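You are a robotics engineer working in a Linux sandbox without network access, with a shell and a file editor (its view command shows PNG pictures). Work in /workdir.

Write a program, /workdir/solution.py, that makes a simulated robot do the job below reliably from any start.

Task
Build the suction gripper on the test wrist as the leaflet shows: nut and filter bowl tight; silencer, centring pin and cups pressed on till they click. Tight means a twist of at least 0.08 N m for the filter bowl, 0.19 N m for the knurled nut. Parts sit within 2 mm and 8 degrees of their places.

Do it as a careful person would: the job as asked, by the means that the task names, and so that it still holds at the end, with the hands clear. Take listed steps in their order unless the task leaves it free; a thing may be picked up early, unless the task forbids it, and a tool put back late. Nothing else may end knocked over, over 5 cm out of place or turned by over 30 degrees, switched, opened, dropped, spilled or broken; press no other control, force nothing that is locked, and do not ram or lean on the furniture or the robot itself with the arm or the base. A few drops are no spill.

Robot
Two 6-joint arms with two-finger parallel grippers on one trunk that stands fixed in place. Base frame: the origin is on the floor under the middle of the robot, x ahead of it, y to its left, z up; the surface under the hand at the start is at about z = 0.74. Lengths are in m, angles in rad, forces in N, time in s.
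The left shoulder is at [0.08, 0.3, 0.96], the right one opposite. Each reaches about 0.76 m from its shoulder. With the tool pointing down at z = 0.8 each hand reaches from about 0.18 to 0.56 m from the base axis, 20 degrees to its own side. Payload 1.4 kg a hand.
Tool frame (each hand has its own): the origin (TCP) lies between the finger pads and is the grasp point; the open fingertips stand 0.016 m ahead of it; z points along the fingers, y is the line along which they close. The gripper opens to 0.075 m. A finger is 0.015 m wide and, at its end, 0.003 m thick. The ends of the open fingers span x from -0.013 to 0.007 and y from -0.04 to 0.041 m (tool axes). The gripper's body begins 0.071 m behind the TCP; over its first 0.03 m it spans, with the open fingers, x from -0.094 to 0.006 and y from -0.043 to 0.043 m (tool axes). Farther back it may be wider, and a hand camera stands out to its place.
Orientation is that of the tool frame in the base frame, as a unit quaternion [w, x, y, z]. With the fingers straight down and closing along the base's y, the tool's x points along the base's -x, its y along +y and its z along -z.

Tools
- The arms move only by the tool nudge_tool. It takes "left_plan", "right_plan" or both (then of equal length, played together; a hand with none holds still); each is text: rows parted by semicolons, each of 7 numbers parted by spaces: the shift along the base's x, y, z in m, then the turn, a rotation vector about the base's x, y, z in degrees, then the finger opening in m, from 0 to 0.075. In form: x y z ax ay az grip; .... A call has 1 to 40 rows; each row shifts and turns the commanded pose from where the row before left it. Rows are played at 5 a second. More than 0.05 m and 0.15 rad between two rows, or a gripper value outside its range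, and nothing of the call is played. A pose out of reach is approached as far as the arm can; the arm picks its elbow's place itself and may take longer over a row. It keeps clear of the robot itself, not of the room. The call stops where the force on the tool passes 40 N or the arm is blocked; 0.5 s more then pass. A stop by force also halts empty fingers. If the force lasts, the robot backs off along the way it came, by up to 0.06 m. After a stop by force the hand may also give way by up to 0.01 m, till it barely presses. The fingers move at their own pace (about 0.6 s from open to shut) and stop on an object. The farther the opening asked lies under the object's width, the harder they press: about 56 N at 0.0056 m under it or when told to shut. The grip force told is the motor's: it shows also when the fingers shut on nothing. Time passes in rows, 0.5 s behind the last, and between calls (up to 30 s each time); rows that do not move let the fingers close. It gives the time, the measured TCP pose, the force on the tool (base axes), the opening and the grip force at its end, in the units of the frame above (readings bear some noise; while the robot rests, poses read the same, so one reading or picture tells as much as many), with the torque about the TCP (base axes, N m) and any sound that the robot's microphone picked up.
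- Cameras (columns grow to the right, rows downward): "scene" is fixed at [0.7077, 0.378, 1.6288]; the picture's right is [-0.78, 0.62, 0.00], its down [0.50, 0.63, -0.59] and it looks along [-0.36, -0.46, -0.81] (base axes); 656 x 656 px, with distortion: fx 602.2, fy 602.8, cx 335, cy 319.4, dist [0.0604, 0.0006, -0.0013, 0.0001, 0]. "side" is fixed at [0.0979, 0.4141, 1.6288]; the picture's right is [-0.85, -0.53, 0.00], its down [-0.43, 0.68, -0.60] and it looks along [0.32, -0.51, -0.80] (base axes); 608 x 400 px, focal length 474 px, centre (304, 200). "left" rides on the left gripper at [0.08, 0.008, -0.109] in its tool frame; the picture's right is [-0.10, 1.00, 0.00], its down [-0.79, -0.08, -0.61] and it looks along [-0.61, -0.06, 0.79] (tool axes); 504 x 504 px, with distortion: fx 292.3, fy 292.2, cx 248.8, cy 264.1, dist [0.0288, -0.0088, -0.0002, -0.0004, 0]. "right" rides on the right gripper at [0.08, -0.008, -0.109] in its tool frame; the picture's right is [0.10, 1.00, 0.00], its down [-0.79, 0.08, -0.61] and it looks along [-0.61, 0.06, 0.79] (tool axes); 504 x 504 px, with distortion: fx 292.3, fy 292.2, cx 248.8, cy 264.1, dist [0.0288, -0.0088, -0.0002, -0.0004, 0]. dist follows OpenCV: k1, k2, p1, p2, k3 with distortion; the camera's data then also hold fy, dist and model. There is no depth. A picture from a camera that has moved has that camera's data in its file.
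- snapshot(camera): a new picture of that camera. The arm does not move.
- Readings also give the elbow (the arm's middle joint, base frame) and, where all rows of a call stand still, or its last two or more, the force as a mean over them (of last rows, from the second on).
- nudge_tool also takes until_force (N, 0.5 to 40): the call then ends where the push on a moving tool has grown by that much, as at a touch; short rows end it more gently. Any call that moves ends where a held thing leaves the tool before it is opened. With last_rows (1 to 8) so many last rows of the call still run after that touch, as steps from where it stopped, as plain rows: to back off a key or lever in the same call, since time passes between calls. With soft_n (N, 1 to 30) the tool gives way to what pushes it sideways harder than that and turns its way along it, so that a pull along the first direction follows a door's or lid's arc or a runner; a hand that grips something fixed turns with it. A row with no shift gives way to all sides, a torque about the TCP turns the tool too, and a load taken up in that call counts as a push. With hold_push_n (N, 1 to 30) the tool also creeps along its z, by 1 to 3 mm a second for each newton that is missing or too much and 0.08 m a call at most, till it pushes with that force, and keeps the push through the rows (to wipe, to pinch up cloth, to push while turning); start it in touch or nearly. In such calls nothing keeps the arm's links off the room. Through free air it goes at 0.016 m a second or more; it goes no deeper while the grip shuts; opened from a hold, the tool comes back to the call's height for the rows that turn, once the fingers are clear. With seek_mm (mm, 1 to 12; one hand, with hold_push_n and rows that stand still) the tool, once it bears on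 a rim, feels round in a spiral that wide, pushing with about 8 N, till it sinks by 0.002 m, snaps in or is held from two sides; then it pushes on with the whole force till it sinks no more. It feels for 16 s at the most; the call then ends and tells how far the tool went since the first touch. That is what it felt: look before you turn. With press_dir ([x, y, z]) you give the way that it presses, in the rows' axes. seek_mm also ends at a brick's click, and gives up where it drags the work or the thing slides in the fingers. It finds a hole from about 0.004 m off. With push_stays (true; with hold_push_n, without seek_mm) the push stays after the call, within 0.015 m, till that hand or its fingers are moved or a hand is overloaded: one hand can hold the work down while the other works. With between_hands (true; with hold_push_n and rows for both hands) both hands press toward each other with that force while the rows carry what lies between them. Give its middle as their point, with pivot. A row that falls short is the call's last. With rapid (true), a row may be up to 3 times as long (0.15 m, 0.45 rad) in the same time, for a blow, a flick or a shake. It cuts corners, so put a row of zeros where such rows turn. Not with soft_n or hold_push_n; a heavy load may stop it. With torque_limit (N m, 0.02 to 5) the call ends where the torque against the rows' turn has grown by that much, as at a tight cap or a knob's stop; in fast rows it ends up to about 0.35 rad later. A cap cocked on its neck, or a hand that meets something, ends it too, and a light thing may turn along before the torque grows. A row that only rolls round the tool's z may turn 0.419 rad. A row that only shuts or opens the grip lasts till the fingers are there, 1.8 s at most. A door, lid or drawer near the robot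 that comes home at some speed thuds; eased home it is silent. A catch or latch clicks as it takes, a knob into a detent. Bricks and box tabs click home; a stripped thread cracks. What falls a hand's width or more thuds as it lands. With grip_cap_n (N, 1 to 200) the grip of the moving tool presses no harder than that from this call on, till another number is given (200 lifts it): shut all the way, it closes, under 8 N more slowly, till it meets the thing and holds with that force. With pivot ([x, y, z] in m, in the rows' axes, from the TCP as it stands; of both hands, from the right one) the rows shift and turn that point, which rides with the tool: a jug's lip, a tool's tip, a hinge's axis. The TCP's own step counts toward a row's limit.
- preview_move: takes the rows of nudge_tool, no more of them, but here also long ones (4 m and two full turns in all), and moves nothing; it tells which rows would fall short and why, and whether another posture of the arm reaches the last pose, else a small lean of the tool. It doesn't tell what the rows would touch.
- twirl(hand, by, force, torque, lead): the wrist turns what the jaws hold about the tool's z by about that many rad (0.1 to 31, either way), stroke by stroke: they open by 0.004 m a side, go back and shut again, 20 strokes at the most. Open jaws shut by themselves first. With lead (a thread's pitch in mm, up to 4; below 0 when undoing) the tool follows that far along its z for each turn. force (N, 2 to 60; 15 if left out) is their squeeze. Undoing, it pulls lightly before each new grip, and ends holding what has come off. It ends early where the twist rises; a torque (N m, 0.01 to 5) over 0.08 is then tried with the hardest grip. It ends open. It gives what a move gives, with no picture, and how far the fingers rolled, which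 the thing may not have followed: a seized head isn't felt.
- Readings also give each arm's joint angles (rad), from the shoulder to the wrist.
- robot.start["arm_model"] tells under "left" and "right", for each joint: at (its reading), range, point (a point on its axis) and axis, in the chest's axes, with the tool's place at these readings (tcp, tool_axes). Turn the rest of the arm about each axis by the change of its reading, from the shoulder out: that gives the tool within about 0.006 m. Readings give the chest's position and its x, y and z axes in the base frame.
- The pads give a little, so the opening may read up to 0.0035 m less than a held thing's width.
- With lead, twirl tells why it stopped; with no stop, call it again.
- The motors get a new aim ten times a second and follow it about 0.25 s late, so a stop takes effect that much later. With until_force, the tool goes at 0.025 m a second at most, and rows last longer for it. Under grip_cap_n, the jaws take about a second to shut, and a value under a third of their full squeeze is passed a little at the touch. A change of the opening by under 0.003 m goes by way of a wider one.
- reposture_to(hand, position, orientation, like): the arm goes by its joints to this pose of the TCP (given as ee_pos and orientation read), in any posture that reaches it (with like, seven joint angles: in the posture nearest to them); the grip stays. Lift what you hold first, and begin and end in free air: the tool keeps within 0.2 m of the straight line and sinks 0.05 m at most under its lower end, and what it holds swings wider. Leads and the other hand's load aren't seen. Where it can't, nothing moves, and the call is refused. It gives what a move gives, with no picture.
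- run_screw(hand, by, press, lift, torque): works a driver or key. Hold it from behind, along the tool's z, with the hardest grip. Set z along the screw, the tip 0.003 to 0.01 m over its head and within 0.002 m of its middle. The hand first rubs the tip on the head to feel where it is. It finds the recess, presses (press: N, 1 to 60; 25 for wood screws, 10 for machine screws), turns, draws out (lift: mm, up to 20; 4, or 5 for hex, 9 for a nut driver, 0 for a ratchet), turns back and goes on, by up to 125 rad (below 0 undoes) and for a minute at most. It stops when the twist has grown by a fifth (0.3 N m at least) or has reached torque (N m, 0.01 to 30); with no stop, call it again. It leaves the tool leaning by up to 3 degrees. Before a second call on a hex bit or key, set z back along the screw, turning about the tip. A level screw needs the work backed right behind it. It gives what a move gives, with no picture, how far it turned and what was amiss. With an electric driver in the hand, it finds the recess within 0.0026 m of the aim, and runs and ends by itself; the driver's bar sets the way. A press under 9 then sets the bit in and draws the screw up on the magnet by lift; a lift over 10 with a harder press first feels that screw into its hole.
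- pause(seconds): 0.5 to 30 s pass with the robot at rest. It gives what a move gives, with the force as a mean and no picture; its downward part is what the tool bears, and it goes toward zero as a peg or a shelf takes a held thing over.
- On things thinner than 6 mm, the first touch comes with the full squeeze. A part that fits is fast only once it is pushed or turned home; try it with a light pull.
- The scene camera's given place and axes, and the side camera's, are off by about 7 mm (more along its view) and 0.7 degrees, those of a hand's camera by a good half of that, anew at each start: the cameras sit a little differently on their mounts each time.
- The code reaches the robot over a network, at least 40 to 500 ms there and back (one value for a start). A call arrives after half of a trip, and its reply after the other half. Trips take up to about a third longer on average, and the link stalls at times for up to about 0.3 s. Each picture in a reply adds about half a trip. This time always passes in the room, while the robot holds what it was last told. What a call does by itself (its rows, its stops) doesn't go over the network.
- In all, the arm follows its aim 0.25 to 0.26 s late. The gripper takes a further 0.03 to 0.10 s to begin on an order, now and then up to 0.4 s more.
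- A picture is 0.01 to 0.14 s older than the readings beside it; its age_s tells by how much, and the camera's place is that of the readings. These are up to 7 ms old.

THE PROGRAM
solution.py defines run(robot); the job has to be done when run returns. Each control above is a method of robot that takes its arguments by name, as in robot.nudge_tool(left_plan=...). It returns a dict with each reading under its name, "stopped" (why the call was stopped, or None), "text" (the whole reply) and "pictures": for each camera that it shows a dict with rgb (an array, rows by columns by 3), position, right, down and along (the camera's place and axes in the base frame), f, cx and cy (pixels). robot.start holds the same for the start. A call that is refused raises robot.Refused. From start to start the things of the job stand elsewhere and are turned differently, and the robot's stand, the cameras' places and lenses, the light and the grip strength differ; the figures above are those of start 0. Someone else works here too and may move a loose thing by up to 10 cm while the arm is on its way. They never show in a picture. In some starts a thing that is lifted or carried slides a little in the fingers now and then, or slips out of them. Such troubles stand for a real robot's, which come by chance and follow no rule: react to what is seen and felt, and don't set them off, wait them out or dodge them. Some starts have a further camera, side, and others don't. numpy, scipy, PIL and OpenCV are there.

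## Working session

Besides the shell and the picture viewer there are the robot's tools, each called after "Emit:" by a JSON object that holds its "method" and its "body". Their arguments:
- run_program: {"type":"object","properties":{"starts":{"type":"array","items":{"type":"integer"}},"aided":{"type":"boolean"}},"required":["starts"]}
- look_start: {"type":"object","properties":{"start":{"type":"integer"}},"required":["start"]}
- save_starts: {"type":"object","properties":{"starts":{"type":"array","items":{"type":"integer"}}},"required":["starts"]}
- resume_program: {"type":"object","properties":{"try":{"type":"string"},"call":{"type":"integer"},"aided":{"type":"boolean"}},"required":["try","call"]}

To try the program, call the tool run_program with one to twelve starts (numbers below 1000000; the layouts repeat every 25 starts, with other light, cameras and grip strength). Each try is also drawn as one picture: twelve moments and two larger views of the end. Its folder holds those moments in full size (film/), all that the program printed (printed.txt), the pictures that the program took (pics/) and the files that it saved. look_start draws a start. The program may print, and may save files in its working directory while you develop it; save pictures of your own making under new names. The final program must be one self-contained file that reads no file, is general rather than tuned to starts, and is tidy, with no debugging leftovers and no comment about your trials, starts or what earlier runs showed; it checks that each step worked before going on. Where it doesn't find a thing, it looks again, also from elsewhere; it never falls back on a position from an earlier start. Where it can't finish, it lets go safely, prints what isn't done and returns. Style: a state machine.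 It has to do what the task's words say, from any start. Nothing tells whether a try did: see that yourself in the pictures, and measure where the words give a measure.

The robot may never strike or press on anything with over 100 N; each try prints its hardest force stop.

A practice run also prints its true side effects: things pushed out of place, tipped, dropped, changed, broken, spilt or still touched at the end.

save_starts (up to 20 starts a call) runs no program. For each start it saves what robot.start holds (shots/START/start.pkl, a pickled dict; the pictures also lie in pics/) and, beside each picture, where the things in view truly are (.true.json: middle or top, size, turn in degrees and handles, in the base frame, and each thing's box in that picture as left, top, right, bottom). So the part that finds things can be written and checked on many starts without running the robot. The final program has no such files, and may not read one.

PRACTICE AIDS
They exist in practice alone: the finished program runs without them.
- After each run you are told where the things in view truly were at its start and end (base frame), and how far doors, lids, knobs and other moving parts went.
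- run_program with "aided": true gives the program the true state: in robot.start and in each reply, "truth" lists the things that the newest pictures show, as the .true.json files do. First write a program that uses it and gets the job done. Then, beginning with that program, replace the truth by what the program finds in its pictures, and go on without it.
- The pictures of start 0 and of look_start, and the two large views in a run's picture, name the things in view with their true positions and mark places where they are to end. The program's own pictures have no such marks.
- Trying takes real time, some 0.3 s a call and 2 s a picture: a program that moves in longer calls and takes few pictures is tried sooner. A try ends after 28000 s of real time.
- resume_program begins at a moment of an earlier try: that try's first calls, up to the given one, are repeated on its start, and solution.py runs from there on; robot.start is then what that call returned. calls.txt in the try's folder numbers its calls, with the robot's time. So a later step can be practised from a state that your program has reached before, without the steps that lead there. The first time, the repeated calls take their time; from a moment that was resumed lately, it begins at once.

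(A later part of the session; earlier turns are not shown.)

```bash
cd /workdir && cat src/70_plan.py
```

```text
# ---------------------------------------------------------------- planning grasps and ways

PAD = np.array([-1.0, 0.0, 10.0]) * MM
TIPS = np.c_[[FINGER_FAR[0], FINGER_NEAR[0]], [0, 0], [FINGER_Z[0]] * 2] * MM
OVERHANGS = np.array([(-0.102, 0, -0.053, 1), (0.11, 0, -0.097, 1)])
TIP_CLEARANCE = 1.5 * MM
FINGER_GAPS = ((7 * MM, 0.0), (4 * MM, 1.0))
RELEASE_GAP = 3 * MM
HOVER = 0.04
SIGHT = unit(np.array([-0.3, 0.0, 1.0]))
SNAG_REACH = np.r_[0.025, 0.025, 0.2, [14 * DEG] * 3]
LYING_SWAY = 25 * DEG
RELAY_COST, EASY, FAR_FROM_DONE = 0.3, 2.0, 12.0


def grasp_frame(yaw, tilt, height):
    """The tool in a part's frame. With the part upright, the lowest corner of the fingers is at height."""
    axes = rotation(UP * yaw) @ rotation((0, -tilt, 0)) @ DOWNWARD
    return frame(UP * (height - ((TIPS - PAD) @ axes.T)[:, 2].min()) - axes @ PAD, axes)


class Obstacles:
    """What the hand and its load must keep clear of, as things stand now. Things not yet seen may be unseen high.
    Snags are tool poses at which something has gone wrong."""

    def __init__(self, world, wrist, without=(), unseen=0.0, further=(), snags=()):
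        self.table, self.snags = world.table.pose[2, 3] + unseen, snags
        self.bodies = [(body.shape, body.pose) for body in world.things()
                       if body not in without and not isinstance(body.parent, Hand)] + list(further)
        self.middles = np.array([apply(pose, shape.middle) for shape, pose in self.bodies]).reshape(-1, 3)
        self.sizes = np.array([shape.size for shape, _ in self.bodies])
        self.tops = [apply(pose, shape.corners)[:, 2].max() for shape, pose in self.bodies]
        self.wrist = wrist.pose[:3, 3] if wrist else None

    def room(self, points):
        """Distance of points from the neighbouring station."""
        if self.wrist is None:
            return 1.0
        _, y, z = (points - self.wrist).T
        return np.maximum(0.45 - y, z - 0.08).min()

    def gap(self, shape, pose, enough=0.02, floor=0.0):
        """Distance of the shape at this pose from the nearest obstacle. For fingertips the table is lower by floor."""
        corners = apply(pose, shape.corners)
        lowest = corners[:, 2].min()
        height = (corners[:, 2] + floor * (shape.corners[:, 2] > -0.02)).min() - self.table
        gap = min(enough, height, self.room(corners))
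        back = inverse(pose)
        near = shape.distance(apply(back, self.middles)) - self.sizes if self.bodies else []
        for (other, place), top, distance in zip(self.bodies, self.tops, near):
            if distance < gap and lowest - top < gap:
                gap = min(gap, shape.distance(apply(back @ place, other.skin)).min(),
                          other.distance(apply(inverse(place), corners)).min())
        return gap


def way_gap(arm, obstacles, first, last, opening):
    """The least distance from obstacles along a straight joint move; it may be as near as at either end."""
    ends = arm.chain.pose(np.array([first, last]))
    count = int(np.linalg.norm(base_step(*ends) * (1, 1, 1, 0.13, 0.13, 0.13)) / 0.014) + 3
    path = np.linspace(first, last, count)
    gaps = np.minimum(arm.chain.trunk_gap(path) + 0.012, 0.03)
    for k, pose in enumerate(arm.hand.poses_at(path)):
        gaps[k] = obstacles.gap(hand_shape(round(opening / MM)), pose, gaps[k])
        if arm.load:
            gaps[k] = obstacles.gap(arm.load.kind.shape, pose @ arm.load.local, gaps[k])
    return gaps


def find_way(arm, obstacles, goal, opening):
    """Joint stations that lead to the goal clear of everything, by as short a detour as will do."""
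    def detours(joints):
        pose = arm.chain.pose(joints)
        inward = unit((arm.chain.root - pose[:3, 3]) * (1, 1, 0))
        found = [(0.0, joints)]
        for lift, pull in itertools.product((0.03, 0.06, 0.1, 0.14, 0.19, 0.24), (0, 0.025, 0.06, 0.12, 0.2)):
            station, room = arm.chain.solve(shifted(pose, UP * lift + inward * pull))
            if room > JOINT_ROOM:
                found.append((lift + 0.7 * pull, station))
        return found

    @functools.lru_cache(None)
    def shortfall(first, last):
        gaps = way_gap(arm, obstacles, np.array(first), np.array(last), opening)
        wanted = np.full(len(gaps), 0.022)
        ramp = 0.002 * np.arange(len(gaps)) - 0.002
        if first == here:
            wanted = np.minimum(wanted, gaps[0] + ramp)
        if last == there:
            wanted = np.minimum(wanted, gaps[-1] + ramp[::-1])
        return max(0.0, (wanted - gaps).max())

    here, there = tuple(arm.joints), tuple(goal)
    pairs = sorted(itertools.product(detours(arm.joints), detours(goal)), key=lambda pair: pair[0][0] + pair[1][0])
    best = (np.inf, None)
    for (_, first), (_, second) in pairs:
        stations = list(dict.fromkeys([here, tuple(first), tuple(second), there]))
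        legs = list(zip(stations, stations[1:]))
        worst = 0.0
        for leg in legs[:1] + legs[:0:-1]:
            if worst < best[0]:
                worst = max(worst, shortfall(*leg))
        if worst < best[0]:
            best = (worst, [np.array(station) for station in stations[1:]])
        if worst == 0:
            break
    return best


def reach_cost(arm, poses, rise):
    """What it costs the arm to take each tool pose and to rise from it; infinite where it can't."""
    poses = np.asarray(poses)
    joints, room = arm.hand.solve(poses)
    raised = poses.copy()
    raised[..., 2, 3] += rise
    room = np.minimum(room, arm.hand.solve(raised)[1])
    cost = 0.25 * joints[..., 5] ** 2 + 0.5 * (joints[..., 4] - np.pi / 2) ** 2 + 0.04 / np.maximum(room, 0.01)
    cost = cost + 3 * np.maximum(np.abs(joints[..., 0]) - 0.9, 0)
    over_table = ((poses[..., 2, :] @ OVERHANGS.T).min(-1) > TABLE) & (np.abs(poses[..., 2, 1]) < 0.3)
    return np.where((room > JOINT_ROOM + 0.02) & over_table, cost, np.inf)


def best_view(arms, obstacles, point, distance, turn=0.0):
    """The arm (rather the first) and tool pose for a look at the point, from about turn off the arm's own side."""
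    choices = []
    for rank, arm in enumerate(arms):
        bearing = np.arctan2(*(point - arm.chain.root)[1::-1])
        turns, tilts = (grid.ravel() * DEG for grid in np.meshgrid(np.arange(-90, 91, 15), np.arange(-10, 41, 5)))
        poses = np.tile(np.eye(4), (len(turns), 1, 1))
        poses[:, :3, :3] = turn_about(2, bearing + turns) @ turn_about(1, -tilts) @ DOWNWARD
        poses[:, :3, 3] = point - poses[:, :3, :3] @ (arm.mount[:3, 3] + distance * SIGHT)
        costs = reach_cost(arm, poses, 0.0) + ((tilts - 0.25) / 0.3) ** 2 + 3 * (turns - turn) ** 2 + 0.5 * rank
        choices += [(cost, arm, pose) for cost, pose in zip(costs, poses) if cost < np.inf]
    for _, arm, pose in sorted(choices, key=lambda choice: choice[0]):
        if obstacles.gap(hand_shape(round(arm.opening / MM)), pose, 0.03) > 0.02:
            return arm, pose
    return None, None


@functools.lru_cache(None)
def upright_grasps(kind, inverted):
    """Candidate grasps of a part on its foot or on its head, as tool poses in its frame, and their costs."""
    yaws = np.arange(0, 2 * np.pi - 0.1, kind.square or 15 * DEG)
    base, heights, least_tilt = (kind.flip, [kind.inverted], -40) if inverted else (np.eye(4), kind.heights, -20)
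    choices = list(itertools.product(yaws, range(least_tilt, 51, 5), enumerate(heights)))
    return (np.array([base @ grasp_frame(yaw, tilt * DEG, height) for yaw, tilt, (_, height) in choices]),
            np.array([((tilt - 12) / (40 if inverted else 22)) ** 2 + 0.8 * rank for _, tilt, (rank, _) in choices]))


def lying_grasps(kind, pose):
    """The same for a round part on its side. The fingers close level, across it or on its ends, just over the table."""
    up, floor = pose[2, :3], apply(pose, kind.shape.corners)[:, 2].min()
    grasps, costs = [], []
    for side, tilt in itertools.product((-1, 1), np.arange(-40, 51, 5) * DEG):
        across = grasp_frame(np.arctan2(-side * up[1], -side * up[0]), tilt + side * lean_of(pose), kind.heights[0])
        axes = pose[:3, :3].T @ grasp_frame(np.arctan2(pose[1, 2], pose[0, 2]) + side * np.pi / 2, tilt, 0)[:3, :3]
        for grasp, extra in ((across, 0.0), (frame(kind.shape.middle * UP - axes @ PAD, axes), 2.0)):
            lack = floor + TIP_CLEARANCE - apply(pose @ grasp, TIPS)[:, 2].min()
            grasps.append(shifted(grasp, max(lack, 0) * up * (1, 1, 0) / (up[:2] @ up[:2])))
            costs.append(((tilt - 5 * DEG) / (40 * DEG)) ** 2 + extra)
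    return np.array(grasps), np.array(costs)


def grasps_of(kind, pose):
    return upright_grasps(kind, pose[2, 2] < 0) if abs(pose[2, 2]) > 0.95 else lying_grasps(kind, pose)


def endwise(grasp):
    return abs(grasp[2, 1]) > 0.7


def span(kind, grasp):
    """How far the part holds the fingers apart."""
    return kind.shape.height if endwise(grasp) else kind.width


def holds_of(kind, grasps):
    """The different ways in which the grasps hold a part, and which of them each gives. A round part is spun about its
    axis so that the fingers close along its y or, if they hold its ends, point along its x."""
    yaws = [np.arctan2(-grasp[1, 2], grasp[0, 2]) if endwise(grasp) else np.arctan2(*grasp[:2, 1]) for grasp in grasps]
    spun = grasps if kind.period else np.array([frame(yaw=yaw) for yaw in yaws]) @ grasps
    _, first, which = np.unique(spun.round(5) + 0.0, axis=0, return_index=True, return_inverse=True)
    return spun[first], which.ravel()


def cheapest(costs, further, limit=np.inf, most=None):
    """The least sum under the limit of a cost and a further one that takes long to find, and its index."""
    best = (limit, None)
    for index in np.argsort(costs)[:most]:
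        if costs[index] < best[0] and (cost := costs[index] + further(index)) < best[0]:
            best = (cost, index)
    return best


def alike(kind, pose):
    """The poses that look the same as this one."""
    return np.array([pose @ frame(yaw=yaw) for yaw in np.arange(0, 2 * np.pi - 0.1, kind.period or 15 * DEG)])


def cramp(obstacles, kind, pose, grasp, gap):
    """A cost for how near the hand, opened round a part at this pose, comes to other things; infinite if too near."""
    tool = pose @ grasp
    clear = obstacles.gap(hand_shape(round((span(kind, grasp) + 2 * gap) / MM)), tool, 0.01, 0.012)
    snags = sum(np.linalg.norm(base_step(snag, tool) / SNAG_REACH) < 1 for snag in obstacles.snags)
    return (0.01 - clear) * 150 + 1.5 * snags if clear > 0.001 else np.inf


class Move:
    """One carry of a part: by which arm, with what grasp and opening, to what pose, and whether that is its seat."""

    def __init__(self, cost=np.inf, arm=None, grasp=None, opening=None, goal=None):
        self.cost, self.arm, self.grasp, self.opening, self.goal, self.home = cost, arm, grasp, opening, goal, False


class Carry:
    """Plans how to move one part, from the table or as a hand holds it."""

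    def __init__(self, arms, obstacles, part):
        self.arms, self.obstacles, self.kind, self.start = arms, obstacles, part.kind, part.pose
        self.relay_cost = RELAY_COST * (1 + part.relays ** 2)
        self.holder = next((arm for arm in arms if arm.load is part), None)
        if self.holder:
            self.grasps = inverse(part.local)[None]
            self.costs = [np.array([0.0 if arm is self.holder else np.inf]) for arm in arms]
        else:
            self.grasps, costs = grasps_of(part.kind, part.pose)
            self.costs = [costs + reach_cost(arm, part.pose @ self.grasps, HOVER) for arm in arms]
        self.holds, self.which = holds_of(self.kind, self.grasps)
        self.taking = functools.lru_cache(None)(self.taking)

    def taking(self, index):
        """What it costs to get the fingers round the part with a grasp, and their opening."""
        if self.holder:
            return 0.0, None
        grasp = self.grasps[index]
        return min((cramp(self.obstacles, self.kind, self.start, grasp, gap) + extra,
                    min(span(self.kind, grasp) + 2 * gap, WIDE_OPEN)) for gap, extra in FINGER_GAPS)

    def pick(self, costs, limit=np.inf):
        return cheapest(costs, lambda index: self.taking(index)[0], limit)

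    def least(self):
        """The cost of the cheapest grasp."""
        return self.pick(np.min(self.costs, axis=0))[0]

    def placing(self, hold, goals, costs, limit):
        return cheapest(costs, lambda k: cramp(self.obstacles, self.kind, goals[k], hold, RELEASE_GAP), limit, 24)

    def to(self, goals, rise, extras=0.0, limit=np.inf):
        """The cheapest move to one of the goals, each of which costs extras more."""
        options, best = [], Move(limit)
        for arm, costs in zip(self.arms, self.costs):
            able = np.unique(self.which[costs < limit])
            for h, ends in zip(able, extras + reach_cost(arm, goals @ self.holds[able, None], rise)):
                options.append((arm, self.holds[h], np.where(self.which == h, costs, np.inf), ends))
        for arm, hold, starts, ends in sorted(options, key=lambda option: option[2].min() + option[3].min()):
            if starts.min() + ends.min() >= best.cost:
                break
            first, g = self.pick(starts, best.cost - ends.min())
            second, k = (None, None) if g is None else self.placing(hold, goals, ends, best.cost - first)
            if k is not None:
                goal = goals[k] @ hold @ inverse(self.grasps[g])
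                best = Move(first + second, arm, self.grasps[g], self.taking(g)[1], goal)
        return best

    def spots(self, rest):
        """Frames on the table with room for the part, more if it may roll, and a cost for how crowded each is."""
        kind, obstacles, upright = self.kind, self.obstacles, abs(rest[2, 2]) > 0.99
        x, y = (grid.ravel() for grid in np.meshgrid(np.arange(-0.21, 0.03, 0.02), np.arange(-0.32, 0.33, 0.02)))
        spots = np.c_[x, y, 0 * x] + np.r_[obstacles.wrist[:2], obstacles.table]
        gaps = [shape.distance(apply(inverse(pose), spots + UP * 0.005)) for shape, pose in obstacles.bodies]
        gaps += [np.hypot(x, y) - 0.09] + ([] if upright else [x + 0.24, 0.32 - abs(y)])
        clear = np.min(gaps, 0) - (kind.shape.radius if upright else 2 * kind.shape.size)
        free = clear > min(0.012, np.sort(clear)[-3])
        yaws = [0.0] if upright and not kind.period else np.arange(0, (kind.period or 2 * np.pi) - 0.1, 15 * DEG)
        return (np.array([frame(spot, yaw=yaw) for spot in spots[free] for yaw in yaws]),
                np.repeat(25 * np.maximum(0.045 - clear[free], 0), len(yaws)))

    def releases(self, rest):
        """The poses on a spot from which the part sinks into the rest, and their costs. A toppled one may lean."""
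        kind = self.kind
        turns = alike(kind, rest)[::1 if kind.period else 2 if abs(rest[2, 2]) > 0.99 else 12]
        may_lean = self.holds[:, 2, 2].max() > -0.7 and rest[2, 2] > -0.99
        leans = np.unique(np.array([-1, 0, 1]) * may_lean * (kind.sway if stands(rest) else LYING_SWAY))
        poses = [grounded(kind.shape, turn @ frame(axes=turn_about(1, lean))) for turn in turns for lean in leans]
        return np.array(poses), np.tile(0.7 * (leans != 0), len(turns))

    def ranked_stops(self, rest, goals, rise):
        """The best poses to set the part down in, with the cost of the move from there to one of the goals."""
        grasps, costs = grasps_of(self.kind, rest)
        (holds, which), (spots, crowding) = holds_of(self.kind, grasps), self.spots(rest)
        stops, onward, taken = spots @ rest, np.full(len(spots), FAR_FROM_DONE), np.zeros(len(spots), int)
        for arm in self.arms:
            for h, ends in enumerate(reach_cost(arm, goals @ holds[:, None], rise)):
                group = np.flatnonzero(which == h)
                end, k = self.placing(holds[h], goals, ends + costs[group[0]], onward.max())
                for g in group if k is not None else ():
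                    cost = end + reach_cost(arm, stops @ grasps[g], HOVER)
                    onward, taken = np.minimum(onward, cost), np.where(cost < onward, g, taken)
        extras = onward + crowding + self.relay_cost
        keep = np.argsort(extras)[:400]
        if not stands(rest):
            extras[keep] += [min(cramp(self.obstacles, self.kind, stops[k], grasps[taken[k]], 7 * MM), 9) for k in keep]
        releases, costs = self.releases(rest)
        return (spots[keep, None] @ releases).reshape(-1, 4, 4), (extras[keep, None] + costs).ravel()

    def best(self, goals, rise, may_seat):
        """The next move toward one of the goals: straight there, to a stop on the table, or for want of that to one
        where the part lies on its side or stands on its head."""
        move = self.to(goals, rise) if may_seat else Move()
        move.home = True
        for rest in self.kind.rests:
            if move.cost > EASY:
                stops, extras = self.ranked_stops(rest, goals, rise)
                relay = self.to(stops, HOVER, extras, move.cost)
                move, goals, rise = relay if relay.arm else move, stops[::5], HOVER
            if move.arm:
                break
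        return move
```

```bash
cd /workdir && cp solution.py dev/final_v1.py && rm -rf /tmp/src_v1 && cp -r src /tmp/src_v1
```

```text
(no output)
```

Emit:
{"method": "run_program", "body": {"starts": [200,203,204,206,210]}}

```text
start 200: the program ran to its end; ended at 1727 s after 912 calls; force stops 0; side effects: none; picture: runs/032_start200/film.png
truly, at the start (base frame, m): coupling middle [0.359, -0.104, 0.749], turned -17.0 degrees; ejector body middle [0.483, 0.121, 0.762], turned 28.0 degrees; nozzle cartridge middle [0.62, -0.254, 0.755], turned 34.0 degrees; filter element middle [0.607, -0.194, 0.75], turned 73.0 degrees; manifold middle [0.322, 0.158, 0.746], turned -104.0 degrees; keeper plate middle [0.317, 0.039, 0.744], turned 16.0 degrees; cup stem middle [0.446, -0.23, 0.762], turned 52.0 degrees; cup stem middle [0.269, -0.188, 0.762], turned -63.0 degrees; cup stem middle [0.375, -0.309, 0.762], turned -76.0 degrees; cup stem middle [0.598, -0.359, 0.762], turned -78.0 degrees; silencer middle [0.394, 0.022, 0.754], turned -41.0 degrees; filter bowl middle [0.529, 0.015, 0.757], turned -60.0 degrees; knurled nut middle [0.629, 0.018, 0.751], turned -9.0 degrees; centring pin middle [0.432, -0.371, 0.752], turned 14.0 degrees; suction cup middle [0.305, -0.399, 0.751], turned -151.0 degrees; suction cup middle [0.589, -0.075, 0.751], turned -111.0 degrees
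truly, at the end (base frame, m): coupling middle [0.493, -0.103, 0.804], turned -92.0 degrees; ejector body middle [0.493, -0.103, 0.829], turned -91.0 degrees; nozzle cartridge middle [0.492, -0.159, 0.83], turned 55.0 degrees; filter element middle [0.494, -0.047, 0.845], turned 99.0 degrees; manifold middle [0.493, -0.103, 0.835], turned -91.0 degrees; keeper plate middle [0.493, -0.103, 0.848], turned -91.0 degrees; cup stem middle [0.518, -0.129, 0.853], turned 55.0 degrees; cup stem middle [0.468, -0.077, 0.853], turned -102.0 degrees; cup stem middle [0.519, -0.078, 0.853], turned -57.0 degrees; cup stem middle [0.467, -0.128, 0.853], turned -35.0 degrees; silencer middle [0.492, -0.159, 0.843], turned -58.0 degrees; filter bowl middle [0.494, -0.047, 0.846], turned -59.0 degrees; knurled nut middle [0.493, -0.103, 0.863], turned -143.0 degrees; centring pin middle [0.493, -0.103, 0.889], turned 28.0 degrees; suction cup middle [0.467, -0.128, 0.878], turned -88.0 degrees; suction cup middle [0.519, -0.078, 0.878], turned -114.0 degrees
The suction gripper is built.

start 203: the program ran to its end; ended at 1690 s after 962 calls; force stops 0; side effects: none; picture: runs/032_start203/film.png
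truly, at the start (base frame, m): coupling middle [0.609, 0.022, 0.749], turned 33.0 degrees; ejector body middle [0.465, 0.205, 0.762], turned -101.0 degrees; nozzle cartridge middle [0.387, -0.188, 0.755], turned 73.0 degrees; filter element middle [0.571, -0.217, 0.75], turned 127.0 degrees; manifold middle [0.305, 0.25, 0.746], turned 64.0 degrees; keeper plate middle [0.463, 0.059, 0.744], turned 114.0 degrees; cup stem middle [0.424, -0.32, 0.762], turned 97.0 degrees; cup stem middle [0.59, -0.109, 0.762], turned 139.0 degrees; cup stem middle [0.355, -0.34, 0.762], turned -6.0 degrees; cup stem middle [0.381, -0.393, 0.762], turned 118.0 degrees; silencer middle [0.432, -0.273, 0.754], turned -121.0 degrees; filter bowl middle [0.614, -0.323, 0.757], turned 32.0 degrees; knurled nut middle [0.373, -0.077, 0.751], turned -90.0 degrees; centring pin middle [0.365, -0.262, 0.752], turned -13.0 degrees; suction cup middle [0.35, 0.015, 0.751], turned 157.0 degrees; suction cup middle [0.707, -0.423, 0.751], turned -97.0 degrees
truly, at the end (base frame, m): coupling middle [0.493, -0.103, 0.804], turned -92.0 degrees; ejector body middle [0.493, -0.103, 0.829], turned -92.0 degrees; nozzle cartridge middle [0.491, -0.159, 0.83], turned 56.0 degrees; filter element middle [0.495, -0.047, 0.845], turned 130.0 degrees; manifold middle [0.493, -0.103, 0.835], turned -92.0 degrees; keeper plate middle [0.493, -0.103, 0.848], turned 87.0 degrees; cup stem middle [0.469, -0.076, 0.853], turned 143.0 degrees; cup stem middle [0.517, -0.13, 0.853], turned 121.0 degrees; cup stem middle [0.52, -0.079, 0.853], turned 31.0 degrees; cup stem middle [0.467, -0.127, 0.853], turned 166.0 degrees; silencer middle [0.491, -0.159, 0.843], turned -116.0 degrees; filter bowl middle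 [0.495, -0.047, 0.846], turned 65.0 degrees; knurled nut middle [0.493, -0.103, 0.863], turned 103.0 degrees; centring pin middle [0.493, -0.103, 0.889], turned -10.0 degrees; suction cup middle [0.469, -0.076, 0.878], turned 89.0 degrees; suction cup middle [0.52, -0.079, 0.878], turned -51.0 degrees
The suction gripper is built.

start 204: the program ran to its end; ended at 1879 s after 951 calls; force stops 0; side effects: none; picture: runs/032_start204/film.png
truly, at the start (base frame, m): coupling middle [0.307, 0.311, 0.749], turned -39.0 degrees; ejector body middle [0.47, 0.438, 0.762], turned 21.0 degrees; nozzle cartridge middle [0.407, -0.172, 0.755], turned -39.0 degrees; filter element middle [0.598, -0.169, 0.75], turned -65.0 degrees; manifold middle [0.357, 0.002, 0.746], turned 77.0 degrees; keeper plate middle [0.569, 0.243, 0.744], turned 106.0 degrees; cup stem middle [0.313, 0.15, 0.762], turned -116.0 degrees; cup stem middle [0.448, -0.223, 0.762], turned 173.0 degrees; cup stem middle [0.545, -0.16, 0.762], turned 163.0 degrees; cup stem middle [0.587, -0.063, 0.762], turned -174.0 degrees; silencer middle [0.603, 0.115, 0.754], turned 129.0 degrees; filter bowl middle [0.308, -0.157, 0.757], turned -144.0 degrees; knurled nut middle [0.266, 0.196, 0.751], turned 6.0 degrees; centring pin middle [0.362, -0.127, 0.752], turned 105.0 degrees; suction cup middle [0.597, 0.025, 0.751], turned -56.0 degrees; suction cup middle [0.433, 0.317, 0.751], turned 72.0 degrees
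truly, at the end (base frame, m): coupling middle [0.493, 0.097, 0.804], turned -91.0 degrees; ejector body middle [0.493, 0.097, 0.829], turned -91.0 degrees; nozzle cartridge middle [0.492, 0.041, 0.83], turned -31.0 degrees; filter element middle [0.494, 0.153, 0.845], turned 26.0 degrees; manifold middle [0.493, 0.097, 0.835], turned 90.0 degrees; keeper plate middle [0.493, 0.097, 0.848], turned 90.0 degrees; cup stem middle [0.518, 0.072, 0.853], turned -79.0 degrees; cup stem middle [0.467, 0.123, 0.854], turned -146.0 degrees; cup stem middle [0.518, 0.123, 0.853], turned 169.0 degrees; cup stem middle [0.468, 0.072, 0.853], turned -167.0 degrees; silencer middle [0.492, 0.041, 0.843], turned 149.0 degrees; filter bowl middle [0.494, 0.153, 0.846], turned -96.0 degrees; knurled nut middle [0.493, 0.097, 0.863], turned -56.0 degrees; centring pin middle [0.493, 0.097, 0.889], turned 136.0 degrees; suction cup middle [0.468, 0.072, 0.878], turned -46.0 degrees; suction cup middle [0.518, 0.123, 0.878], turned 82.0 degrees
The suction gripper is built.

start 206: the program ran to its end; ended at 1820 s after 944 calls; force stops 0; side effects: none; picture: runs/032_start206/film.png
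truly, at the start (base frame, m): coupling middle [0.36, -0.117, 0.749], turned -133.0 degrees; ejector body middle [0.456, 0.218, 0.762], turned -172.0 degrees; nozzle cartridge middle [0.32, -0.199, 0.755], turned -25.0 degrees; filter element middle [0.389, 0.037, 0.75], turned -162.0 degrees; manifold middle [0.318, 0.152, 0.746], turned -5.0 degrees; keeper plate middle [0.486, 0.026, 0.744], turned 31.0 degrees; cup stem middle [0.433, -0.362, 0.762], turned 111.0 degrees; cup stem middle [0.3, -0.335, 0.762], turned 62.0 degrees; cup stem middle [0.58, -0.179, 0.762], turned -86.0 degrees; cup stem middle [0.66, -0.401, 0.762], turned -45.0 degrees; silencer middle [0.384, -0.322, 0.754], turned 161.0 degrees; filter bowl middle [0.41, -0.222, 0.757], turned 98.0 degrees; knurled nut middle [0.603, -0.073, 0.751], turned -55.0 degrees; centring pin middle [0.375, -0.18, 0.752], turned -82.0 degrees; suction cup middle [0.269, -0.389, 0.751], turned 171.0 degrees; suction cup middle [0.459, -0.176, 0.751], turned 165.0 degrees
truly, at the end (base frame, m): coupling middle [0.493, -0.103, 0.804], turned -91.0 degrees; ejector body middle [0.493, -0.103, 0.829], turned -92.0 degrees; nozzle cartridge middle [0.491, -0.159, 0.83], turned -58.0 degrees; filter element middle [0.494, -0.047, 0.845], turned 168.0 degrees; manifold middle [0.493, -0.103, 0.835], turned -92.0 degrees; keeper plate middle [0.493, -0.103, 0.848], turned -3.0 degrees; cup stem middle [0.468, -0.076, 0.853], turned 144.0 degrees; cup stem middle [0.517, -0.129, 0.853], turned 121.0 degrees; cup stem middle [0.519, -0.079, 0.853], turned -82.0 degrees; cup stem middle [0.466, -0.127, 0.853], turned 9.0 degrees; silencer middle [0.491, -0.159, 0.843], turned -166.0 degrees; filter bowl middle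 [0.494, -0.047, 0.846], turned 111.0 degrees; knurled nut middle [0.493, -0.103, 0.863], turned 160.0 degrees; centring pin middle [0.493, -0.103, 0.889], turned -90.0 degrees; suction cup middle [0.468, -0.076, 0.878], turned -140.0 degrees; suction cup middle [0.517, -0.129, 0.878], turned 75.0 degrees
The suction gripper is built.

start 210: the program ran to its end; ended at 1703 s after 909 calls; force stops 0; side effects: none; picture: runs/032_start210/film.png
truly, at the start (base frame, m): coupling middle [0.417, -0.012, 0.749], turned 47.0 degrees; ejector body middle [0.528, -0.198, 0.762], turned 167.0 degrees; nozzle cartridge middle [0.604, -0.377, 0.755], turned 71.0 degrees; filter element middle [0.33, -0.376, 0.75], turned 56.0 degrees; manifold middle [0.537, 0.035, 0.746], turned 80.0 degrees; keeper plate middle [0.575, -0.097, 0.744], turned 0.0 degrees; cup stem middle [0.578, -0.306, 0.762], turned -91.0 degrees; cup stem middle [0.437, -0.618, 0.762], turned -46.0 degrees; cup stem middle [0.273, -0.228, 0.762], turned -158.0 degrees; cup stem middle [0.266, -0.416, 0.762], turned 152.0 degrees; silencer middle [0.458, -0.456, 0.754], turned 50.0 degrees; filter bowl middle [0.372, -0.563, 0.757], turned -35.0 degrees; knurled nut middle [0.355, -0.088, 0.751], turned -153.0 degrees; centring pin middle [0.317, -0.573, 0.752], turned 160.0 degrees; suction cup middle [0.376, -0.349, 0.751], turned 107.0 degrees; suction cup middle [0.549, -0.378, 0.751], turned 110.0 degrees
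truly, at the end (base frame, m): coupling middle [0.493, -0.303, 0.804], turned -92.0 degrees; ejector body middle [0.493, -0.303, 0.829], turned -91.0 degrees; nozzle cartridge middle [0.492, -0.359, 0.83], turned 54.0 degrees; filter element middle [0.494, -0.247, 0.845], turned 100.0 degrees; manifold middle [0.493, -0.303, 0.835], turned 87.0 degrees; keeper plate middle [0.493, -0.303, 0.848], turned -3.0 degrees; cup stem middle [0.517, -0.329, 0.853], turned -172.0 degrees; cup stem middle [0.469, -0.276, 0.853], turned 13.0 degrees; cup stem middle [0.466, -0.327, 0.853], turned 138.0 degrees; cup stem middle [0.52, -0.278, 0.853], turned -140.0 degrees; silencer middle [0.492, -0.359, 0.843], turned 60.0 degrees; filter bowl middle [0.494, -0.247, 0.846], turned -2.0 degrees; knurled nut middle [0.493, -0.303, 0.863], turned 72.0 degrees; centring pin middle [0.493, -0.303, 0.889], turned -170.0 degrees; suction cup middle [0.517, -0.329, 0.878], turned 127.0 degrees; suction cup middle [0.549, -0.378, 0.751], turned 110.0 degrees
Giving up: there is no clear way.
Not done: suction cup, suction cup
```

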